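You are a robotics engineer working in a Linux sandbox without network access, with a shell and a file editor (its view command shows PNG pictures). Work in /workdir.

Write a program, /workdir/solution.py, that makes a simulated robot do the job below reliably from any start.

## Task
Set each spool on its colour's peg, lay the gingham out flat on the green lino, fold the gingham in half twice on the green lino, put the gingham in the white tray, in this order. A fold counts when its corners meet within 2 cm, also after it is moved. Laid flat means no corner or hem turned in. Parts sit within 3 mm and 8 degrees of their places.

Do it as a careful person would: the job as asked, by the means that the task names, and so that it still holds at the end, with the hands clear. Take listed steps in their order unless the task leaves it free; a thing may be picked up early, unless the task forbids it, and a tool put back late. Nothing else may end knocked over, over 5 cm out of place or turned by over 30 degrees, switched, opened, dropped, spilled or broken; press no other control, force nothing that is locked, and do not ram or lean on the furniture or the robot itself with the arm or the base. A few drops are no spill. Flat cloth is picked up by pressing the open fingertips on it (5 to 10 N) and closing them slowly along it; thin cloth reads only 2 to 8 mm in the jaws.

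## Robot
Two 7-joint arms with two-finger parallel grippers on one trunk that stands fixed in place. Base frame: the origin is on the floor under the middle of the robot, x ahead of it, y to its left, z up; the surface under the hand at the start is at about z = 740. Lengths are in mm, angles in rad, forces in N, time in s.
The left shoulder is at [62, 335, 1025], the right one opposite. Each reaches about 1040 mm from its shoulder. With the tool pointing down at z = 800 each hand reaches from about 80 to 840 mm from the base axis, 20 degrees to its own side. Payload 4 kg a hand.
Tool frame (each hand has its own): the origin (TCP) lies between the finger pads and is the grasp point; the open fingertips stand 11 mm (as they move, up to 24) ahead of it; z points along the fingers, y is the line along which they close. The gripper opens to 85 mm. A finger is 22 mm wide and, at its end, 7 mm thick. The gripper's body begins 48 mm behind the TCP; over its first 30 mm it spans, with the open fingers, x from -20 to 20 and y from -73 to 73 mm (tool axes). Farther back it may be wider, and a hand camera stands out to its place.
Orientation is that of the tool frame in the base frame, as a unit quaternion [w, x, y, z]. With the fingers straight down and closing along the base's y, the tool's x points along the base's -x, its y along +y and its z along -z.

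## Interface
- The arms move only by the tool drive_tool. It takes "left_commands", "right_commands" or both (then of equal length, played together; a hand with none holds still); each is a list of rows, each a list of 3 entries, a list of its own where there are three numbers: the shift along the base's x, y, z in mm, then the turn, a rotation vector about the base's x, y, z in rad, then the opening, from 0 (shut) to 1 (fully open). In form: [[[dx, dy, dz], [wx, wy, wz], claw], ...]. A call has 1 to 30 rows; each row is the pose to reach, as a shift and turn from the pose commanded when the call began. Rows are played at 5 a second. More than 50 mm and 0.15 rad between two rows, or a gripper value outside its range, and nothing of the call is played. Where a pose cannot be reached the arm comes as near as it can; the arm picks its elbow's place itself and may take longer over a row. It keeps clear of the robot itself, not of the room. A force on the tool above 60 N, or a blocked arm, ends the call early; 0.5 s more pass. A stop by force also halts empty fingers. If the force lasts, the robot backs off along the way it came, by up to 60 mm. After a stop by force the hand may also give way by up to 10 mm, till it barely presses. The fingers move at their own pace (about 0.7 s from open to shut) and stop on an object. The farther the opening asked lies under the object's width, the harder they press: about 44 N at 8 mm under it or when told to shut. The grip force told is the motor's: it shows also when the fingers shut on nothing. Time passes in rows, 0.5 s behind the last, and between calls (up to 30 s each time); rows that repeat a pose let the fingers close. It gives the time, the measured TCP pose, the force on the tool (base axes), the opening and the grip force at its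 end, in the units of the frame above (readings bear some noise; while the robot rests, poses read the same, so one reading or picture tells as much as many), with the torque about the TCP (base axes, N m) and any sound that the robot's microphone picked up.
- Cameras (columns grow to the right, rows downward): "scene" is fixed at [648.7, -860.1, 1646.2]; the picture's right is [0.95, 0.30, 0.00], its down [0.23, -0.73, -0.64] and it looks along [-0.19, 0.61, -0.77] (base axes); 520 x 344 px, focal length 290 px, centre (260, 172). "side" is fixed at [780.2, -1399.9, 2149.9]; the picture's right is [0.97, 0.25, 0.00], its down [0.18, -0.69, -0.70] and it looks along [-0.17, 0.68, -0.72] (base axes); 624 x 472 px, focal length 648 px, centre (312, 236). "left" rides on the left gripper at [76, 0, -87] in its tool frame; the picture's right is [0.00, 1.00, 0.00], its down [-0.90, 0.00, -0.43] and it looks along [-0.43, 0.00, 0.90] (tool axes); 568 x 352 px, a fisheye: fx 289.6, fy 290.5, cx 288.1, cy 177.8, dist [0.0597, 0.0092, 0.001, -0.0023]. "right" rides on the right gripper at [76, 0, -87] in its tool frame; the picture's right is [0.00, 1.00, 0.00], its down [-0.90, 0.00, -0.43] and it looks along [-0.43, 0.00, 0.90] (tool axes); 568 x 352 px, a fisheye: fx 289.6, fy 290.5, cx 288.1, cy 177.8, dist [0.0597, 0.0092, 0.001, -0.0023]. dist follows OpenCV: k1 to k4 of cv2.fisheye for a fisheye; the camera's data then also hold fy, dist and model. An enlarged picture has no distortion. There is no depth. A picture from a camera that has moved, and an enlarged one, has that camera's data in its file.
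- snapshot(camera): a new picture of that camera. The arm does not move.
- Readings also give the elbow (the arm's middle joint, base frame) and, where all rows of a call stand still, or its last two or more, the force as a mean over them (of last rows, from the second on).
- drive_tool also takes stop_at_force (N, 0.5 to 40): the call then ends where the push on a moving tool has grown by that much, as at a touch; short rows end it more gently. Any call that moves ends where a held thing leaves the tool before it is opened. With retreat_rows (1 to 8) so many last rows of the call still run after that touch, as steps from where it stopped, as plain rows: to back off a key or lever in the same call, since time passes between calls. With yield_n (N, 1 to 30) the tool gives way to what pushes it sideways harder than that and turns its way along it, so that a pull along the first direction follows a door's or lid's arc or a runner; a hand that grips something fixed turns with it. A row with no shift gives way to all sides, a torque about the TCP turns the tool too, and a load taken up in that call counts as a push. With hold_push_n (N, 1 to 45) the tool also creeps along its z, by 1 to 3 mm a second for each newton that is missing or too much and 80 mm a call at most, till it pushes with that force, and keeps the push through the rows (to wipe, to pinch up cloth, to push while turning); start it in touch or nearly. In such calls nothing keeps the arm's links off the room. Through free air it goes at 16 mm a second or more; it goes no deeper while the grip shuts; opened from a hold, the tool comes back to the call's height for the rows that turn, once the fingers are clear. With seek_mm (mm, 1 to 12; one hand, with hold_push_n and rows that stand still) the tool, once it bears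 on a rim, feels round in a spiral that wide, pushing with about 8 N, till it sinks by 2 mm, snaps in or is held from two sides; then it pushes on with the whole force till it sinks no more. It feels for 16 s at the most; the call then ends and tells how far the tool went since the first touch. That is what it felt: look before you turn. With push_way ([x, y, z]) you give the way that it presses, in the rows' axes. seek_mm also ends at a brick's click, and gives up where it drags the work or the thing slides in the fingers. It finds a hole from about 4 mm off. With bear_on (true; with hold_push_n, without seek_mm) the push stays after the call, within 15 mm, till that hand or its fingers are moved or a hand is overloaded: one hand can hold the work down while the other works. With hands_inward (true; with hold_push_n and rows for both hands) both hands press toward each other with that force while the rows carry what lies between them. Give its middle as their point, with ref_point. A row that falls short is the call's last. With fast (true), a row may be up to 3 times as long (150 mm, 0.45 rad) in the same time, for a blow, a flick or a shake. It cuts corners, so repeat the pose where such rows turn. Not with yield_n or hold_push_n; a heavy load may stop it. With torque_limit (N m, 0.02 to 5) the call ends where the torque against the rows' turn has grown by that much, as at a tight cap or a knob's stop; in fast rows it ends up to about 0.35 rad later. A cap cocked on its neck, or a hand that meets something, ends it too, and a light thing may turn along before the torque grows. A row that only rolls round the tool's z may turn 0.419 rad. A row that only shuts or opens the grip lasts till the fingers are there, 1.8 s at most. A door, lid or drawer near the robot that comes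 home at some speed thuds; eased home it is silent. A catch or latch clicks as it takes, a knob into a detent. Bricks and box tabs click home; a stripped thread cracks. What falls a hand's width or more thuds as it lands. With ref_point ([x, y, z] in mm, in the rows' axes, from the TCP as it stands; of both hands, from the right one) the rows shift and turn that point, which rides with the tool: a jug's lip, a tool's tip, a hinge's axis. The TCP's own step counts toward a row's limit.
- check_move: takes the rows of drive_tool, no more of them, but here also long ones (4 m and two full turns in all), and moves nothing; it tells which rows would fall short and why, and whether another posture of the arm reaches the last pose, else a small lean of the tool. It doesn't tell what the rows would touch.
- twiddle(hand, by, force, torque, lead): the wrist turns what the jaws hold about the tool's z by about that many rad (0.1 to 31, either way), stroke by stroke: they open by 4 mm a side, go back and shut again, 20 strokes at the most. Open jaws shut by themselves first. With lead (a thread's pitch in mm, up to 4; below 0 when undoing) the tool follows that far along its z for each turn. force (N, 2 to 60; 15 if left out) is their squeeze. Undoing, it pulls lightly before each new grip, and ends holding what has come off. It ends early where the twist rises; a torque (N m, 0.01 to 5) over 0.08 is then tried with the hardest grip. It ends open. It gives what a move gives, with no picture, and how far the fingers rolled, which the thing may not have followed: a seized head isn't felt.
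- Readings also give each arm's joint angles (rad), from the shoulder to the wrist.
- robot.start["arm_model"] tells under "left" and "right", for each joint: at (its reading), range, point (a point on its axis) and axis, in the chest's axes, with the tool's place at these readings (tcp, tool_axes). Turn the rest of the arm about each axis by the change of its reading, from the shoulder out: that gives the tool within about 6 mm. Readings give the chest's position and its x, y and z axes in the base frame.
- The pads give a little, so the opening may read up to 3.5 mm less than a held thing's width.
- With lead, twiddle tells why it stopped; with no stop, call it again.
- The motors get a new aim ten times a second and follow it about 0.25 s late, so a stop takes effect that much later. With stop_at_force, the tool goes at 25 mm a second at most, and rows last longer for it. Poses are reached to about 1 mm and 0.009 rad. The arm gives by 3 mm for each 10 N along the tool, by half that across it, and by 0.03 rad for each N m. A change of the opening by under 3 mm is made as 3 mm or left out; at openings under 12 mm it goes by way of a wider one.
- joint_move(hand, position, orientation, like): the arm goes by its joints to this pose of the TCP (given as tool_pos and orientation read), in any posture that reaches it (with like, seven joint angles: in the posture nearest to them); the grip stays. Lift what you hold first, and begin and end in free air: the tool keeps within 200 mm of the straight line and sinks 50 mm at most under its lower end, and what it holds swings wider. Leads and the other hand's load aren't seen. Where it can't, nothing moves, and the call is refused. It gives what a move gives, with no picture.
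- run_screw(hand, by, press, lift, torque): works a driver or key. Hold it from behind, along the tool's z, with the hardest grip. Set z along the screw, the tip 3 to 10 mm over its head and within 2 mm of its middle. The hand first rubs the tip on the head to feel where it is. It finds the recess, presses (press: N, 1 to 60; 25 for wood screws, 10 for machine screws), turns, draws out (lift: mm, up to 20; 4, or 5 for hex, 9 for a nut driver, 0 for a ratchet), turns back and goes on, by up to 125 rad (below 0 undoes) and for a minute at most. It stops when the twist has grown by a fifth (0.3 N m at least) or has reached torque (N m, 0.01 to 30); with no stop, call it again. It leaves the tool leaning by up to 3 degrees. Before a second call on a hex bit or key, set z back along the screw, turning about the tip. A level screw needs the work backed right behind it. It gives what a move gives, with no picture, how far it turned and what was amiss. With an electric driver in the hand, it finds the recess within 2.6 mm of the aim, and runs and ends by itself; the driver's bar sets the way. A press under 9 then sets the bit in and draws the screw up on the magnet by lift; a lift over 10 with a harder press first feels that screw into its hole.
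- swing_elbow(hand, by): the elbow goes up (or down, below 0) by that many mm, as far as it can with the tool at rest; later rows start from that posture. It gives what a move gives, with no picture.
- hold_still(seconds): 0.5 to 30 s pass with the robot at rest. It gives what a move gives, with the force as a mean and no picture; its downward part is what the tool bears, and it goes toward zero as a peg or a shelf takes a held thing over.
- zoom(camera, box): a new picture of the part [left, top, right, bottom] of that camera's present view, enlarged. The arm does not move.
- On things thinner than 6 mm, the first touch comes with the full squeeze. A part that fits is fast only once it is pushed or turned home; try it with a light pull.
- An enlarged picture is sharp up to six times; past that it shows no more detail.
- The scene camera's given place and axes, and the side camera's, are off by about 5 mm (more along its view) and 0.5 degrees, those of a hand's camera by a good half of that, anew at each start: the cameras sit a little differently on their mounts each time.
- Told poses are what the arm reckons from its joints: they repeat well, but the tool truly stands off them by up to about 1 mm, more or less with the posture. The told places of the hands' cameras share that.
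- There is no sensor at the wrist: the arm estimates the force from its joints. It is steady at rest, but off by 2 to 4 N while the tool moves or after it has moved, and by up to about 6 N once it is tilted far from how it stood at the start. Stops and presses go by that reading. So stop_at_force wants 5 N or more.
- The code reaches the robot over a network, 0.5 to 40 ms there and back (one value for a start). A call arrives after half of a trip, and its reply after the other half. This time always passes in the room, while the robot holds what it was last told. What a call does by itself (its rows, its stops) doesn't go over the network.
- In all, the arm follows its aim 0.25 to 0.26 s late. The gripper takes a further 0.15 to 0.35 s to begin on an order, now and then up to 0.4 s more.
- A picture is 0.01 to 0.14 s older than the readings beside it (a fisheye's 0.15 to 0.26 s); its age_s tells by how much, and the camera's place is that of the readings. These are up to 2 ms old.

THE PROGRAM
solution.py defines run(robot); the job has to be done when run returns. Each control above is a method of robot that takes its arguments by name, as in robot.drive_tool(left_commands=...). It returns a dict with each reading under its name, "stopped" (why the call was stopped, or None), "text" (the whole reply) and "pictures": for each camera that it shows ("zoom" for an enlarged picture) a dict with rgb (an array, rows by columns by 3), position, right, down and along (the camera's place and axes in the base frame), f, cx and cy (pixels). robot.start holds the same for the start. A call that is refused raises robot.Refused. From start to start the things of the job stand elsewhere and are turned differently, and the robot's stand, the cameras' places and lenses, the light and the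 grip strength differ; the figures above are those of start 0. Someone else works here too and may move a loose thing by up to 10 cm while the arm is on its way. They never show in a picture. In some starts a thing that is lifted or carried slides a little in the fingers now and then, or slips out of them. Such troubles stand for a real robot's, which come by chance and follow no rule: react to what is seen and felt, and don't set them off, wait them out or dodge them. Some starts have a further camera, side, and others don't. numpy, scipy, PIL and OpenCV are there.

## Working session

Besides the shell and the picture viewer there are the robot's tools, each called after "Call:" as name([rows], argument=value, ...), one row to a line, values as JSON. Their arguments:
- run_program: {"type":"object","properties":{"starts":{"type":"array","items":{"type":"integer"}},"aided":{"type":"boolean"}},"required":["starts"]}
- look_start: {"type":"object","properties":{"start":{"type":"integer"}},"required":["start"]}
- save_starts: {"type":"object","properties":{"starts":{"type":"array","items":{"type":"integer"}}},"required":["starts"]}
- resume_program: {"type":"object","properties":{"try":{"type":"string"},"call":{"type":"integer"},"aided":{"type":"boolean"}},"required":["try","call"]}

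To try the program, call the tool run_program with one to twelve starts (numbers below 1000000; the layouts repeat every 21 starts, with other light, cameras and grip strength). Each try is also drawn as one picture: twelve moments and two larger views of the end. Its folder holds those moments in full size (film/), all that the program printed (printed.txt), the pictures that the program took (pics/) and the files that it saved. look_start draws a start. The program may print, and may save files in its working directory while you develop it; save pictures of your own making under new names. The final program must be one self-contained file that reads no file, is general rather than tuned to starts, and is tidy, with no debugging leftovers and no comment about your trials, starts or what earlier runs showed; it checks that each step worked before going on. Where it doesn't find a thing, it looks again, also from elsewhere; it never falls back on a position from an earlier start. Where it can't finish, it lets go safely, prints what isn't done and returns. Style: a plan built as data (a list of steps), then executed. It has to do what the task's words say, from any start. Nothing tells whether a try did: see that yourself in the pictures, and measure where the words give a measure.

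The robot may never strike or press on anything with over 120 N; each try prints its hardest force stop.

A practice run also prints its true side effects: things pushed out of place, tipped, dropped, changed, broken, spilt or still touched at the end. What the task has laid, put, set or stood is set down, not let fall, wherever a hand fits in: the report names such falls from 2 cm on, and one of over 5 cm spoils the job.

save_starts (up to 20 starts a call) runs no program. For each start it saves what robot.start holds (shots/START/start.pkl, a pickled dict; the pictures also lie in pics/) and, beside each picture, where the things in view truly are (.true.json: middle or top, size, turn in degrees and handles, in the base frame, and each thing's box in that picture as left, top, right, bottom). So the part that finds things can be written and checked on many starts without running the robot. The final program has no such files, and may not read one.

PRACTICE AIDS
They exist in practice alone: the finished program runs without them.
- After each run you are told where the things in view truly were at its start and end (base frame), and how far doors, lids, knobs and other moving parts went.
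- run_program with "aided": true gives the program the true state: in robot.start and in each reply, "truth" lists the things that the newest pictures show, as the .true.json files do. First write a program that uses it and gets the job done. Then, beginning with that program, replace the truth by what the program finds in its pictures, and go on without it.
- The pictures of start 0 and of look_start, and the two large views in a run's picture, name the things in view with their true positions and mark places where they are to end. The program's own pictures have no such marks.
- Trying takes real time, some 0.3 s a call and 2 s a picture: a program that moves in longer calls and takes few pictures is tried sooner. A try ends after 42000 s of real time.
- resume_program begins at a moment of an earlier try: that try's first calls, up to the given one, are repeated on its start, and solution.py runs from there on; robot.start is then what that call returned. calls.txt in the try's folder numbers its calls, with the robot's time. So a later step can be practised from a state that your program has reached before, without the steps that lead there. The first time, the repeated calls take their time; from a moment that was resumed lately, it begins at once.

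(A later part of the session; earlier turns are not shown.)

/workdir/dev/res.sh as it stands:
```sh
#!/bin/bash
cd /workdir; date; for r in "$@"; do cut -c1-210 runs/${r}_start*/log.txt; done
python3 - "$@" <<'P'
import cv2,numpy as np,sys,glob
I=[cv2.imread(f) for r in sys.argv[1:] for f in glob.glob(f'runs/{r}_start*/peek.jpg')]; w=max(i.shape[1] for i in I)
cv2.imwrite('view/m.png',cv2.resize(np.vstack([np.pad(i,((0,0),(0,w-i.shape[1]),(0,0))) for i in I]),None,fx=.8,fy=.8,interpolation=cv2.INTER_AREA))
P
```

Call:
resume_program(try="034_start8", call=110, aided=true)

```text
start 8: the program ran to its end; ended at 341 s after 53 calls; force stops 0; side effects: none; picture: runs/060_start8/film.png
truly, at the start (base frame, mm): red linen spool middle [493.0, 207.0, 769.0], turned -90.0 degrees; green linen spool middle [641.0, 231.0, 769.0], turned -14.0 degrees; blue linen spool middle [373.0, 207.0, 769.0], turned -90.0 degrees; yellow linen spool middle [433.0, 207.0, 769.0], turned -90.0 degrees; black linen spool middle [553.0, 207.0, 769.0], turned -90.0 degrees; gingham middle [778.0, 235.0, 759.0], its own corners [[781.0, 200.0, 742.0], [794.0, 108.0, 756.0], [798.0, 100.0, 763.0], [672.0, 289.0, 741.0]], 27% lying open; green lino top [590.0, -85.0, 740.0], turned -90.0 degrees; fabric tray top [476.0, -430.0, 744.0], turned -73.0 degrees; thread stand middle [493.0, 295.0, 772.0], turned -90.0 degrees; thread board middle [493.0, 255.0, 744.0], turned -90.0 degrees; white tray middle [476.0, -430.0, 755.0], turned -73.0 degrees; yellow painting t-shirt middle [766.0, -410.0, 775.0], its own corners (two of the hem, then the upper outer ends) [[847.0, -415.0, 742.0], [771.0, -433.0, 741.0], [750.0, -312.0, 741.0], [827.0, -483.0, 743.0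]], the middle of its top edge [674.0, -357.0, 742.0], 17% lying open
truly, at the end (base frame, mm): red linen spool middle [493.0, 207.0, 769.0], turned -90.0 degrees; green linen spool middle [672.0, 236.0, 754.0], turned -90.0 degrees; blue linen spool middle [373.0, 207.0, 769.0], turned -90.0 degrees; yellow linen spool middle [433.0, 207.0, 769.0], turned -90.0 degrees; black linen spool middle [553.0, 207.0, 769.0], turned -90.0 degrees; gingham middle [503.0, -424.0, 749.0], its own corners [[439.0, -317.0, 745.0], [431.0, -334.0, 752.0], [405.0, -342.0, 745.0], [413.0, -340.0, 753.0]], 27% lying open; green lino top [590.0, -85.0, 740.0], turned -90.0 degrees; fabric tray top [476.0, -430.0, 744.0], turned -73.0 degrees; white tray middle [476.0, -430.0, 755.0], turned -73.0 degrees; thread stand middle [493.0, 295.0, 772.0], turned -90.0 degrees; wing nut middle [627.0, -620.0, 751.0], turned -10.0 degrees; thread board middle [493.0, 255.0, 744.0], turned -90.0 degrees; black collar middle [595.0, -665.0, 746.0], turned -90.0 degrees; yellow painting t-shirt middle [766.0, -410.0, 775.0], its own corners (two of the hem, then the upper outer ends) [[847.0, -415.0, 742.0], [771.0, -433.0, 741.0], [750.0, -312.0, 741.0], [827.0, -483.0, 743.0]], the middle of its top edge [674.0, -357.0, 742.0], 17% lying open; wing nut middle [692.0, -620.0, 751.0], turned 7.0 degrees; black collar middle [660.0, -665.0, 746.0], turned -90.0 degrees
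```

Call:
resume_program(try="034_start8", call=110, aided=true)

```text
start 8: the program ran to its end; ended at 339 s after 53 calls; force stops 0; side effects: none; picture: runs/061_start8/film.png
truly, at the start (base frame, mm): red linen spool middle [493.0, 207.0, 769.0], turned -90.0 degrees; green linen spool middle [641.0, 231.0, 769.0], turned -14.0 degrees; blue linen spool middle [373.0, 207.0, 769.0], turned -90.0 degrees; yellow linen spool middle [433.0, 207.0, 769.0], turned -90.0 degrees; black linen spool middle [553.0, 207.0, 769.0], turned -90.0 degrees; gingham middle [778.0, 235.0, 759.0], its own corners [[781.0, 200.0, 742.0], [794.0, 108.0, 756.0], [798.0, 100.0, 763.0], [672.0, 289.0, 741.0]], 27% lying open; green lino top [590.0, -85.0, 740.0], turned -90.0 degrees; fabric tray top [476.0, -430.0, 744.0], turned -73.0 degrees; thread stand middle [493.0, 295.0, 772.0], turned -90.0 degrees; thread board middle [493.0, 255.0, 744.0], turned -90.0 degrees; white tray middle [476.0, -430.0, 755.0], turned -73.0 degrees; yellow painting t-shirt middle [766.0, -410.0, 775.0], its own corners (two of the hem, then the upper outer ends) [[847.0, -415.0, 742.0], [771.0, -433.0, 741.0], [750.0, -312.0, 741.0], [827.0, -483.0, 743.0]], the middle of its top edge [674.0, -357.0, 742.0], 17% lying open
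truly, at the end (base frame, mm): red linen spool middle [493.0, 207.0, 769.0], turned -90.0 degrees; green linen spool middle [672.0, 236.0, 754.0], turned -90.0 degrees; blue linen spool middle [373.0, 207.0, 769.0], turned -90.0 degrees; yellow linen spool middle [433.0, 207.0, 769.0], turned -90.0 degrees; black linen spool middle [553.0, 207.0, 769.0], turned -90.0 degrees; gingham middle [502.0, -430.0, 749.0], its own corners [[431.0, -332.0, 757.0], [431.0, -333.0, 760.0], [407.0, -347.0, 745.0], [435.0, -350.0, 753.0]], 27% lying open; green lino top [590.0, -85.0, 740.0], turned -90.0 degrees; fabric tray top [476.0, -430.0, 744.0], turned -73.0 degrees; white tray middle [476.0, -430.0, 755.0], turned -73.0 degrees; thread stand middle [493.0, 295.0, 772.0], turned -90.0 degrees; wing nut middle [627.0, -620.0, 751.0], turned -10.0 degrees; thread board middle [493.0, 255.0, 744.0], turned -90.0 degrees; black collar middle [595.0, -665.0, 746.0], turned -90.0 degrees; yellow painting t-shirt middle [766.0, -410.0, 775.0], its own corners (two of the hem, then the upper outer ends) [[847.0, -415.0, 742.0], [771.0, -433.0, 741.0], [750.0, -312.0, 741.0], [827.0, -483.0, 743.0]], the middle of its top edge [674.0, -357.0, 742.0], 17% lying open; wing nut middle [692.0, -620.0, 751.0], turned 7.0 degrees; black collar middle [660.0, -665.0, 746.0], turned -90.0 degrees
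```

```bash
cd /workdir && dev/res.sh 060 061 | grep -v "NOT OK"
```

```text
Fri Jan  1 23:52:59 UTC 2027
[6 t247] sheet [[328.0, -220.0], [706.0, -226.0], [700.0, 128.0], [329.0, 131.0]] [378.3 354.3 371.  350.8] 5.2 miss [354, 356, 366, 369, 507, 515] ([[333, 134, 741], [330, -222, 743], [699, -229, 741], [699, 1
[10 t260] pinched l[692, -50, 785] w2.4 r[339, -44, 789] w2.4 [[332, 114, 741], [327, -204, 743], [703, -210, 741], [706, 104, 746]] 0.9
[15 t265] hang l[696, -242, 962] w2.4 r[342, -241, 963] w2.4 [[339, -235, 775], [343, -240, 776], [716, -265, 788], [705, -235, 784]] 0.07
[18 t272] free [[334, -109, 741], [336, -113, 744], [712, -110, 742], [708, -106, 741]] 0.5
[23 t278] sheet [[334.0, -115.0], [716.0, -110.0], [710.0, 67.0], [331.0, 61.0]] [382.8 177.3 379.2 176. ] 4.3 miss [5, 6, 372, 374, 376, 378] ([[334, -109, 741], [336, -113, 744], [712, -110, 742], [708, -106,
[27 t293] pinched l[521, 53, 786] w3.6 r[525, -101, 789] w4.0 [[365, -101, 741], [370, -105, 745], [668, -112, 742], [667, -107, 741]] 0.4
[32 t300] hang l[201, 138, 963] w3.6 r[202, -18, 962] w4.0 [[197, -3, 763], [197, -16, 778], [227, -32, 793], [196, -23, 790]] 0.06
[35 t308] free [[332, -3, 741], [344, -14, 746], [366, -36, 741], [359, -26, 748]] 0.27
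[40 t316] sheet [[331.0, -32.0], [542.0, -27.0], [538.0, 151.0], [351.0, 164.0]] [210.9 178.1 187.5 197.7] 24.5 miss [14, 17, 19, 32, 36, 47] ([[332, -3, 741], [344, -14, 746], [366, -36, 741], [359, -26, 748]]
towing from [41 t317]
[46 t328] pinched r[535, 62, 789] w2.0 [[351, -9, 741], [366, -19, 746], [384, -39, 741], [378, -30, 748]] 0.26
[48 t335] towed r[502, -512, 775] w2.0 [[439, -317, 745], [431, -335, 752], [405, -342, 745], [413, -340, 753]] 0.26
[50 t338] in tray [[439, -317, 745], [431, -334, 752], [405, -342, 745], [413, -340, 753]] 0.27
[11, 19, 20, 28, 36, 42]
[6 t247] sheet [[328.0, -220.0], [706.0, -226.0], [700.0, 128.0], [329.0, 130.0]] [378.3 354.3 371.  350.8] 5.2 miss [354, 356, 366, 369, 507, 515] ([[333, 134, 741], [330, -222, 743], [699, -229, 741], [699, 1
[10 t261] pinched l[692, -50, 783] w4.0 r[338, -44, 789] w2.4 [[330, 100, 741], [326, -188, 743], [703, -196, 741], [704, 91, 746]] 0.82
[15 t266] hang l[698, -242, 961] w4.0 r[342, -241, 962] w2.4 [[339, -232, 789], [340, -236, 790], [715, -258, 796], [705, -230, 798]] 0.07
[18 t273] free [[333, -94, 741], [334, -98, 744], [710, -96, 741], [694, -78, 741]] 0.49
[23 t279] sheet [[332.0, -99.0], [714.0, -97.0], [709.0, 68.0], [328.0, 79.0]] [381.9 165.2 380.7 177.9] 4.4 miss [5, 24, 361, 361, 376, 377] ([[333, -94, 741], [334, -98, 744], [710, -96, 741], [694, -78, 741]
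[27 t291] pinched l[518, 63, 786] w3.6 r[522, -88, 789] w4.4 [[367, -99, 741], [369, -102, 744], [666, -109, 742], [656, -86, 741]] 0.4
[32 t298] hang l[201, 137, 962] w3.6 r[201, -16, 962] w4.4 [[194, -23, 777], [192, -25, 783], [231, -39, 795], [199, -14, 797]] 0.06
[35 t305] free [[351, -30, 741], [353, -32, 746], [375, -50, 741], [377, -21, 744]] 0.26
[40 t314] sheet [[355.0, -49.0], [539.0, -29.0], [534.0, 153.0], [337.0, 139.0]] [185.8 182.8 196.9 189.4] 18.3 miss [6, 26, 28, 29, 29, 31] ([[351, -30, 741], [353, -32, 746], [375, -50, 741], [377, -21, 744]]
towing from [41 t315]
[46 t326] pinched r[532, 61, 786] w4.0 [[361, -27, 741], [364, -29, 748], [385, -48, 741], [388, -19, 744]] 0.25
[48 t333] towed r[501, -512, 774] w4.0 [[431, -332, 757], [431, -333, 760], [407, -347, 745], [436, -350, 753]] 0.26
[50 t336] in tray [[431, -332, 757], [431, -333, 760], [407, -347, 745], [435, -350, 753]] 0.27
[3, 19, 19, 29, 31, 32]
```

```bash
cd /workdir && ls && ls dev && wc -l dev/*.py
```

```text
__pycache__
dev
pics
runs
shots
solution.py
start0
summ.py
summ2.py
view
base.py
bench.py
cal.py
cal2.py
cal3.py
clog.py
cloth.py
cloth_v1.py
cs.py
dbg.py
e1.py
e10.py
e11.py
e12.py
e13.py
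e14.py
e15.py
e16.py
e17.py
e18.py
e19.py
e2.py
e20.py
e21.py
e23.py
e24.py
e25.py
e26.py
e27.py
e28.py
e29.py
e3.py
e30.py
e31.py
e4.py
e5.py
e6.py
e7.py
e8.py
e9.py
fold.py
log.py
mk.sh
mont.py
motion.py
pj.py
res.sh
see.py
seecloth.py
seecloth_v1.py
show.sh
spools.py
t1.py
t2.py
t3.py
tail.py
x.py
y.py
z.py
    78 dev/base.py
   154 dev/bench.py
    25 dev/cal.py
    50 dev/cal2.py
    41 dev/cal3.py
    24 dev/clog.py
   295 dev/cloth.py
   257 dev/cloth_v1.py
    38 dev/cs.py
    63 dev/dbg.py
    26 dev/e1.py
    20 dev/e10.py
    17 dev/e11.py
     6 dev/e12.py
    11 dev/e13.py
    14 dev/e14.py
    31 dev/e15.py
    16 dev/e16.py
    30 dev/e17.py
    18 dev/e18.py
    19 dev/e19.py
    21 dev/e2.py
    25 dev/e20.py
    10 dev/e21.py
    10 dev/e23.py
     6 dev/e24.py
    10 dev/e25.py
     7 dev/e26.py
     6 dev/e27.py
    12 dev/e28.py
    25 dev/e29.py
    24 dev/e3.py
    26 dev/e30.py
    11 dev/e31.py
    25 dev/e4.py
    24 dev/e5.py
    25 dev/e6.py
    26 dev/e7.py
    13 dev/e8.py
    16 dev/e9.py
    83 dev/fold.py
    29 dev/log.py
    19 dev/mont.py
   183 dev/motion.py
     6 dev/pj.py
   286 dev/see.py
   102 dev/seecloth.py
    61 dev/seecloth_v1.py
   263 dev/spools.py
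    18 dev/t1.py
     6 dev/t2.py
    20 dev/t3.py
    10 dev/tail.py
    21 dev/x.py
    37 dev/y.py
     9 dev/z.py
  2708 total
```

```bash
cd /workdir && cat dev/motion.py dev/bench.py
```

```text
import itertools

import cv2
import numpy as np
from scipy.spatial.transform import Rotation

HANDS = ("left", "right")
SHOULDER = {"left": np.array([62.0, 335.0, 1025.0]), "right": np.array([62.0, -335.0, 1025.0])}
UPPER_ARM, FOREARM, HAND_LENGTH = 421.0, 314.0, 310.0
FULL_OPENING = 85.0
DOWN = np.diag([-1.0, 1.0, -1.0])
CAMERA_AT = np.array([76.0, 0.0, -87.0])
UP = np.array([0.0, 0.0, 1.0])


def norm(v):
    return float(np.linalg.norm(v))


def unit(v):
    v = np.asarray(v, float)
    return v / max(norm(v), 1e-9)


def at(xy, z):
    return np.array([xy[0], xy[1], z], float)


def heading(v):
    return float(np.arctan2(v[1], v[0]))


def toward(angle):
    return np.array([np.cos(angle), np.sin(angle)])


def across(v):
    return np.array([-v[1], v[0]], float)


def wrap(angle, period=2 * np.pi):
    return (angle + period / 2) % period - period / 2


def rotation(vector):
    return Rotation.from_rotvec(vector).as_matrix()


def other(hand):
    return HANDS[hand == "left"]


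def side_of(hand):
    return np.sign(SHOULDER[hand][1])


def tip_ahead(width):
    """How far the fingertips stand ahead of the TCP at this opening."""
    return float(np.sqrt(57.15 ** 2 - (width / 2 - 4.9) ** 2) - 32.8)


class Pose:
    """A hand's place, its yaw (not wrapped), the way and angle its tips lean, and its opening."""

    def __init__(self, p, yaw, lean=(0.0, 0.0), width=FULL_OPENING):
        self.p, self.yaw = np.array(p, float), float(yaw)
        self.lean, self.width = np.array(lean, float), float(width)

    @property
    def axes(self):
        return rotation([self.lean[1], -self.lean[0], 0]) @ rotation([0, 0, self.yaw]) @ DOWN

    def but(self, **changes):
        return Pose(**{**vars(self), **changes})

    def shifted(self, shift):
        return self.but(p=self.p + shift)

    def blend(self, goal, t):
        return Pose(**{k: v + t * (vars(goal)[k] - v) for k, v in vars(self).items()})


def split_axes(axes):
    """The yaw and lean of a tool frame."""
    z = axes[:, 2]
    lean = unit(z[:2]) * np.arccos(np.clip(-z[2], -1, 1))
    upright = rotation([lean[1], -lean[0], 0]).T @ axes
    return heading(-upright[:, 0]), lean


def mid_yaw(hand, p):
    """The yaw at which the wrist's last joint stands in the middle of its range."""
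    return heading(np.asarray(p)[:2] - SHOULDER[hand][:2]) + np.pi


def easy_yaw(hand, p, yaw, period=np.pi):
    """Of the yaws that are alike, the one that leaves the wrist most room."""
    middle = mid_yaw(hand, p)
    return middle + wrap(yaw - middle, period)


def in_reach(hand, pose, margin=30.0):
    z = pose.axes[:, 2]
    arm = pose.p - HAND_LENGTH * z - SHOULDER[hand]
    d = norm(arm)
    if not 265 < d < UPPER_ARM + FOREARM - margin:
        return False
    along = (d * d + UPPER_ARM ** 2 - FOREARM ** 2) / (2 * d)
    elbow = along * arm / d + np.sqrt(UPPER_ARM ** 2 - along ** 2) * unit(UP - arm * arm[2] / d ** 2)
    return unit(arm - elbow) @ z > np.cos(1.9)


def reachable(hand, pose):
    """The pose, with the tips leaning away from the shoulder as far as the arm needs."""
    outward = unit(pose.p[:2] - SHOULDER[hand][:2])
    for angle in np.arange(0, 1.3, 0.03):
        trial = pose.but(lean=pose.lean + angle * outward)
        if in_reach(hand, trial):
            return trial
    return pose


class Arms:
    """Moves the hands through absolute poses."""

    def __init__(self, robot):
        self.robot, self.last = robot, robot.start
        self.asked = {h: 0.0 if self.last[h + "_finger_force"] > 5 else self.opening(h) for h in HANDS}

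    def opening(self, hand):
        return min(float(self.last[hand + "_gripper_width"]), FULL_OPENING)

    def force(self, hand):
        return np.array(self.last[hand + "_force"], float)

    def pose(self, hand):
        w, x, y, z = self.last[hand + "_orientation"]
        yaw, lean = split_axes(Rotation.from_quat([x, y, z, w]).as_matrix())
        p = self.last[hand + "_tool_pos"]
        roll = self.last[hand + "_joint angles"][6] * (1 if hand == "left" else -1)
        guess = mid_yaw(hand, p) - roll
        return Pose(p, guess + wrap(yaw - guess), lean, self.asked[hand])

    def move(self, paths, step=45.0, turn=0.14, **options):
        """Takes each hand through its list of poses; the lists are equally long and played together."""
        now = {h: self.pose(h) for h in paths}
        rows = {h: [] for h in paths}
        for goals in zip(*paths.values()):
            legs = [(now[h], goal) for h, goal in zip(paths, goals)]
            count = max(self.rows_needed(a, b, step, turn) for a, b in legs)
            for h, (a, b) in zip(paths, legs):
                rows[h] += [a.blend(b, (i + 1) / count) for i in range(count)]
                now[h] = b
        for first in range(0, len(next(iter(rows.values()))), 30):
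            part = {h: rows[h][first:first + 30] for h in paths}
            self.last = self.robot.drive_tool(**{h + "_commands": self.encode(h, part[h]) for h in paths}, **options)
            self.asked.update({h: part[h][-1].width for h in paths})
            if self.last["stopped"]:
                return False
            if "hold_push_n" not in options and any(norm(self.pose(h).p - part[h][-1].p) > 8 for h in paths):
                return False
        return True

    @staticmethod
    def rows_needed(a, b, step, turn):
        tilt, roll = norm(b.lean - a.lean), abs(b.yaw - a.yaw)
        upright = max(norm(a.lean), norm(b.lean)) < 0.5
        angle = np.hypot(tilt, roll) * 1.05 if upright else tilt + roll
        return int(max(1, np.ceil(norm(b.p - a.p) / step), np.ceil(angle / turn)))

    def encode(self, hand, poses):
        base = self.pose(hand)
        return [[(q.p - base.p).tolist(), Rotation.from_matrix(q.axes @ base.axes.T).as_rotvec().tolist(),
                 float(np.clip(q.width / FULL_OPENING, 0, 1))] for q in poses]

    def go(self, hand, *poses, **options):
        return self.move({hand: poses}, **options)

    def grip(self, widths):
        self.move({h: [self.pose(h).but(width=w)] for h, w in widths.items()})

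    def rest(self, seconds=0.5):
        self.last = self.robot.hold_still(seconds=seconds)


# ---------------------------------------------------------------- the hands at the table

LOOK_LEAN = 0.245
CLEAR_Z = TABLE + 125
HOME_POSTURE = [-0.3, 0.25, -0.25, 1.55, 0.05, 1.38, 0.0]


class Trouble(Exception):
    """A move or a grip did not go as it should."""


def hand_shape(pose):
    """Balls (x, y, z, radius) that fill the hand."""
    half, tip = pose.width / 2, tip_ahead(pose.width)
    finger = [(x, half + 4.5, tip - back, 4.5) for x in (-7, 0, 7) for back in (4.5, 12)]
    finger += [(x, half + 8, tip - back, 8) for x in (-4, 4) for back in (22, 34)]
    finger += [(0, half + 16, -28, 16), (0, 25 + half / 2, -55, 22)]
    body = [(0, 0, -70, 25), (0, 0, -105, 45), (0, 0, -150, 48), (0, 0, -200, 48), (0, 0, -260, 50),
            (76, 0, -98, 28), (50, 0, -125, 28), (-45, 0, -135, 26)]
    balls = np.concatenate([finger, np.array(finger) * [1, -1, 1, 1], body])
    return np.column_stack([pose.p + balls[:, :3] @ pose.axes.T, balls[:, 3]])


def clearance(view, levels, pose):
    """The hand's least distance from the things in levels, which maps a height to the distance from those that high."""
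    balls, least = hand_shape(pose), 1e3
    for height, distance in levels.items():
        over = np.maximum(balls[:, 2] - height, 0)
        low = over < balls[:, 3]
        if low.any():
            least = min(least, (view.at(distance, balls[low, :2]) - np.sqrt(balls[low, 3] ** 2 - over[low] ** 2)).min())
    return least


def eye_pose(hand, xy, height, yaw=None, width=FULL_OPENING):
    """The pose in which the hand's camera looks down on this place from that height over the table."""
    yaw = mid_yaw(hand, xy) if yaw is None else easy_yaw(hand, xy, yaw)
    pose = Pose((0, 0, 0), yaw, -LOOK_LEAN * toward(yaw), width)
    pose = pose.but(p=at(xy, TABLE + height) - pose.axes @ CAMERA_AT)
    wrist = pose.p - HAND_LENGTH * pose.axes[:, 2] - SHOULDER[hand]
    return pose.shifted(unit(wrist) * (np.clip(norm(wrist), 285, 690) - norm(wrist)))


def parked(hand):
    place = np.array([400.0, side_of(hand) * 480, TABLE + 330])
    return Pose(place, mid_yaw(hand, place))


class Bench:
    """The robot's hands and cameras, and what they have seen of the table."""

    def __init__(self, robot):
        self.robot, self.arms = robot, Arms(robot)
        self.offsets = {hand: np.zeros(3) for hand in HANDS}
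        self.overview, self.table = [], None

    def move(self, paths, **options):
        if not self.arms.move(paths, **options):
            raise Trouble(self.arms.last["stopped"] or "a pose is out of reach")

    def go(self, hand, *poses, **options):
        self.move({hand: poses}, **options)

    def travel(self, hand, goal, height=CLEAR_Z):
        """Goes to the goal by a way that stays over what is on the table."""
        now = self.arms.pose(hand)
        rise, fall = (pose.but(p=at(pose.p, max(pose.p[2], height))) for pose in (now, goal))
        steps = [rise] if now.p[2] < height - 5 else []
        steps += [within_reach(hand, rise.blend(fall, t)) for t in (0.25, 0.5, 0.75)] + [fall]
        if goal.p[2] < height:
            steps += [fall.blend(goal, t) for t in (0.4, 0.7, 0.88, 1)]
        self.go(hand, *steps)

    def travel_both(self, goals):
        """Takes the hands to their goals together, over what is on the table."""
        paths = {}
        for hand, goal in goals.items():
            rise, fall = (pose.but(p=at(pose.p, max(pose.p[2], CLEAR_Z))) for pose in (self.arms.pose(hand), goal))
            paths[hand] = [within_reach(hand, rise.blend(fall, t)) for t in (0, 0.25, 0.5, 0.75)]
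            paths[hand] += [fall, fall.blend(goal, 0.5), fall.blend(goal, 0.85), goal]
        self.move(paths)

    def picture(self, hand, box=ABOVE_FINGERS):
        self.arms.rest()
        return Picture(self.robot.zoom(camera=hand, box=list(box))["pictures"]["zoom"], self.offsets[hand])

    def look(self, hand, xy, height, yaw=None, box=ABOVE_FINGERS):
        self.travel(hand, eye_pose(hand, xy, height, yaw))
        return self.picture(hand, box)

    def park(self, hand):
        """Takes the hand out of the other one's way."""
        if norm(self.arms.pose(hand).p - parked(hand).p) > 20:
            self.travel(hand, parked(hand))

    def go_home(self):
        """Parks both hands, each arm with its elbow up and a little outward."""
        for hand in sorted(HANDS, key=lambda h: self.arms.pose(h).p[0]):
            pose = parked(hand)
            x, y, z, w = Rotation.from_matrix(pose.axes).as_quat()
            try:
                self.arms.last = self.robot.joint_move(hand=hand, position=pose.p.tolist(), orientation=[w, x, y, z],
                                                       like=HOME_POSTURE)
            except self.robot.Refused:
                self.arms.go(hand, pose)

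    def look_with_both(self, places, height):
        """A wide picture from each hand, the cameras on the inner side."""
        self.travel_both({hand: eye_pose(hand, xy, height, np.pi / 2 + np.pi * (hand == "right"))
                          for hand, xy in zip(HANDS, places)})
        return [self.picture(hand, WIDE) for hand in HANDS]

    def survey(self):
        """Looks the whole table over and finds the lino."""
        self.map_table(self.look_with_both(((530, 330), (530, -230)), 500) +
                       self.look_with_both(((530, 50), (530, -510)), 500))

    def calibrate(self):
        """Measures where the hands' cameras sit, against bare lino."""
        for hand in HANDS:
            self.park(other(hand))
            reach = np.linalg.norm(self.table.xy - SHOULDER[hand][:2], axis=-1)
            aim = self.free_place(self.table, (480, 0), (reach < 570) & (self.table.xy[..., 0] > 380)) + [60, 0]
            self.travel(hand, Pose(at(aim, TABLE + 130), easy_yaw(hand, aim, np.pi, 2 * np.pi)))
            self.offsets[hand] = camera_offset(self.picture(hand, FINGERTIPS))
        for hand, picture in zip(itertools.cycle(HANDS), self.overview):
            picture.eye = picture.eye + self.offsets[hand] @ picture.axes
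        self.map_table(self.overview)
        self.park("right")

    def map_table(self, pictures):
        self.overview, self.table = pictures, Map(pictures, TABLE, (540, -85), np.array([400, 640]), 2.0)
        view = self.table
        patches = view.outlines(view.grown(view.grown(view.lino, -8), 8))
        if not patches or area(patches[0]) < 300 ** 2:
            raise Trouble("the green lino is not in sight")
        self.lino = view.filled(hull(patches[0]))

    def on_lino(self, xy, margin=0.0):
        return self.table.at(self.table.grown(self.lino, margin), xy) > 0.5

    def free_place(self, view, near, allowed, ignored=False):
        """A place on the lino with plenty of room round it, drawn toward near."""
        bare = view.grown(view.grown(view.lino | ignored, 3), -3) & self.on_lino(view.xy)
        merit = np.minimum(view.distance(~bare), 130) - 0.15 * np.linalg.norm(view.xy - near, axis=-1)
        return view.xy[np.unravel_index(np.where(allowed, merit, -1e4).argmax(), merit.shape)]


def within_reach(hand, pose):
    """The pose, raised if that takes the wrist far enough from the shoulder."""
    wrist = pose.p - HAND_LENGTH * pose.axes[:, 2] - SHOULDER[hand]
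    return pose.shifted(UP * max(np.sqrt(max(275 ** 2 - wrist[:2] @ wrist[:2], 0)) - wrist[2], 0) * (norm(wrist) < 275))
```

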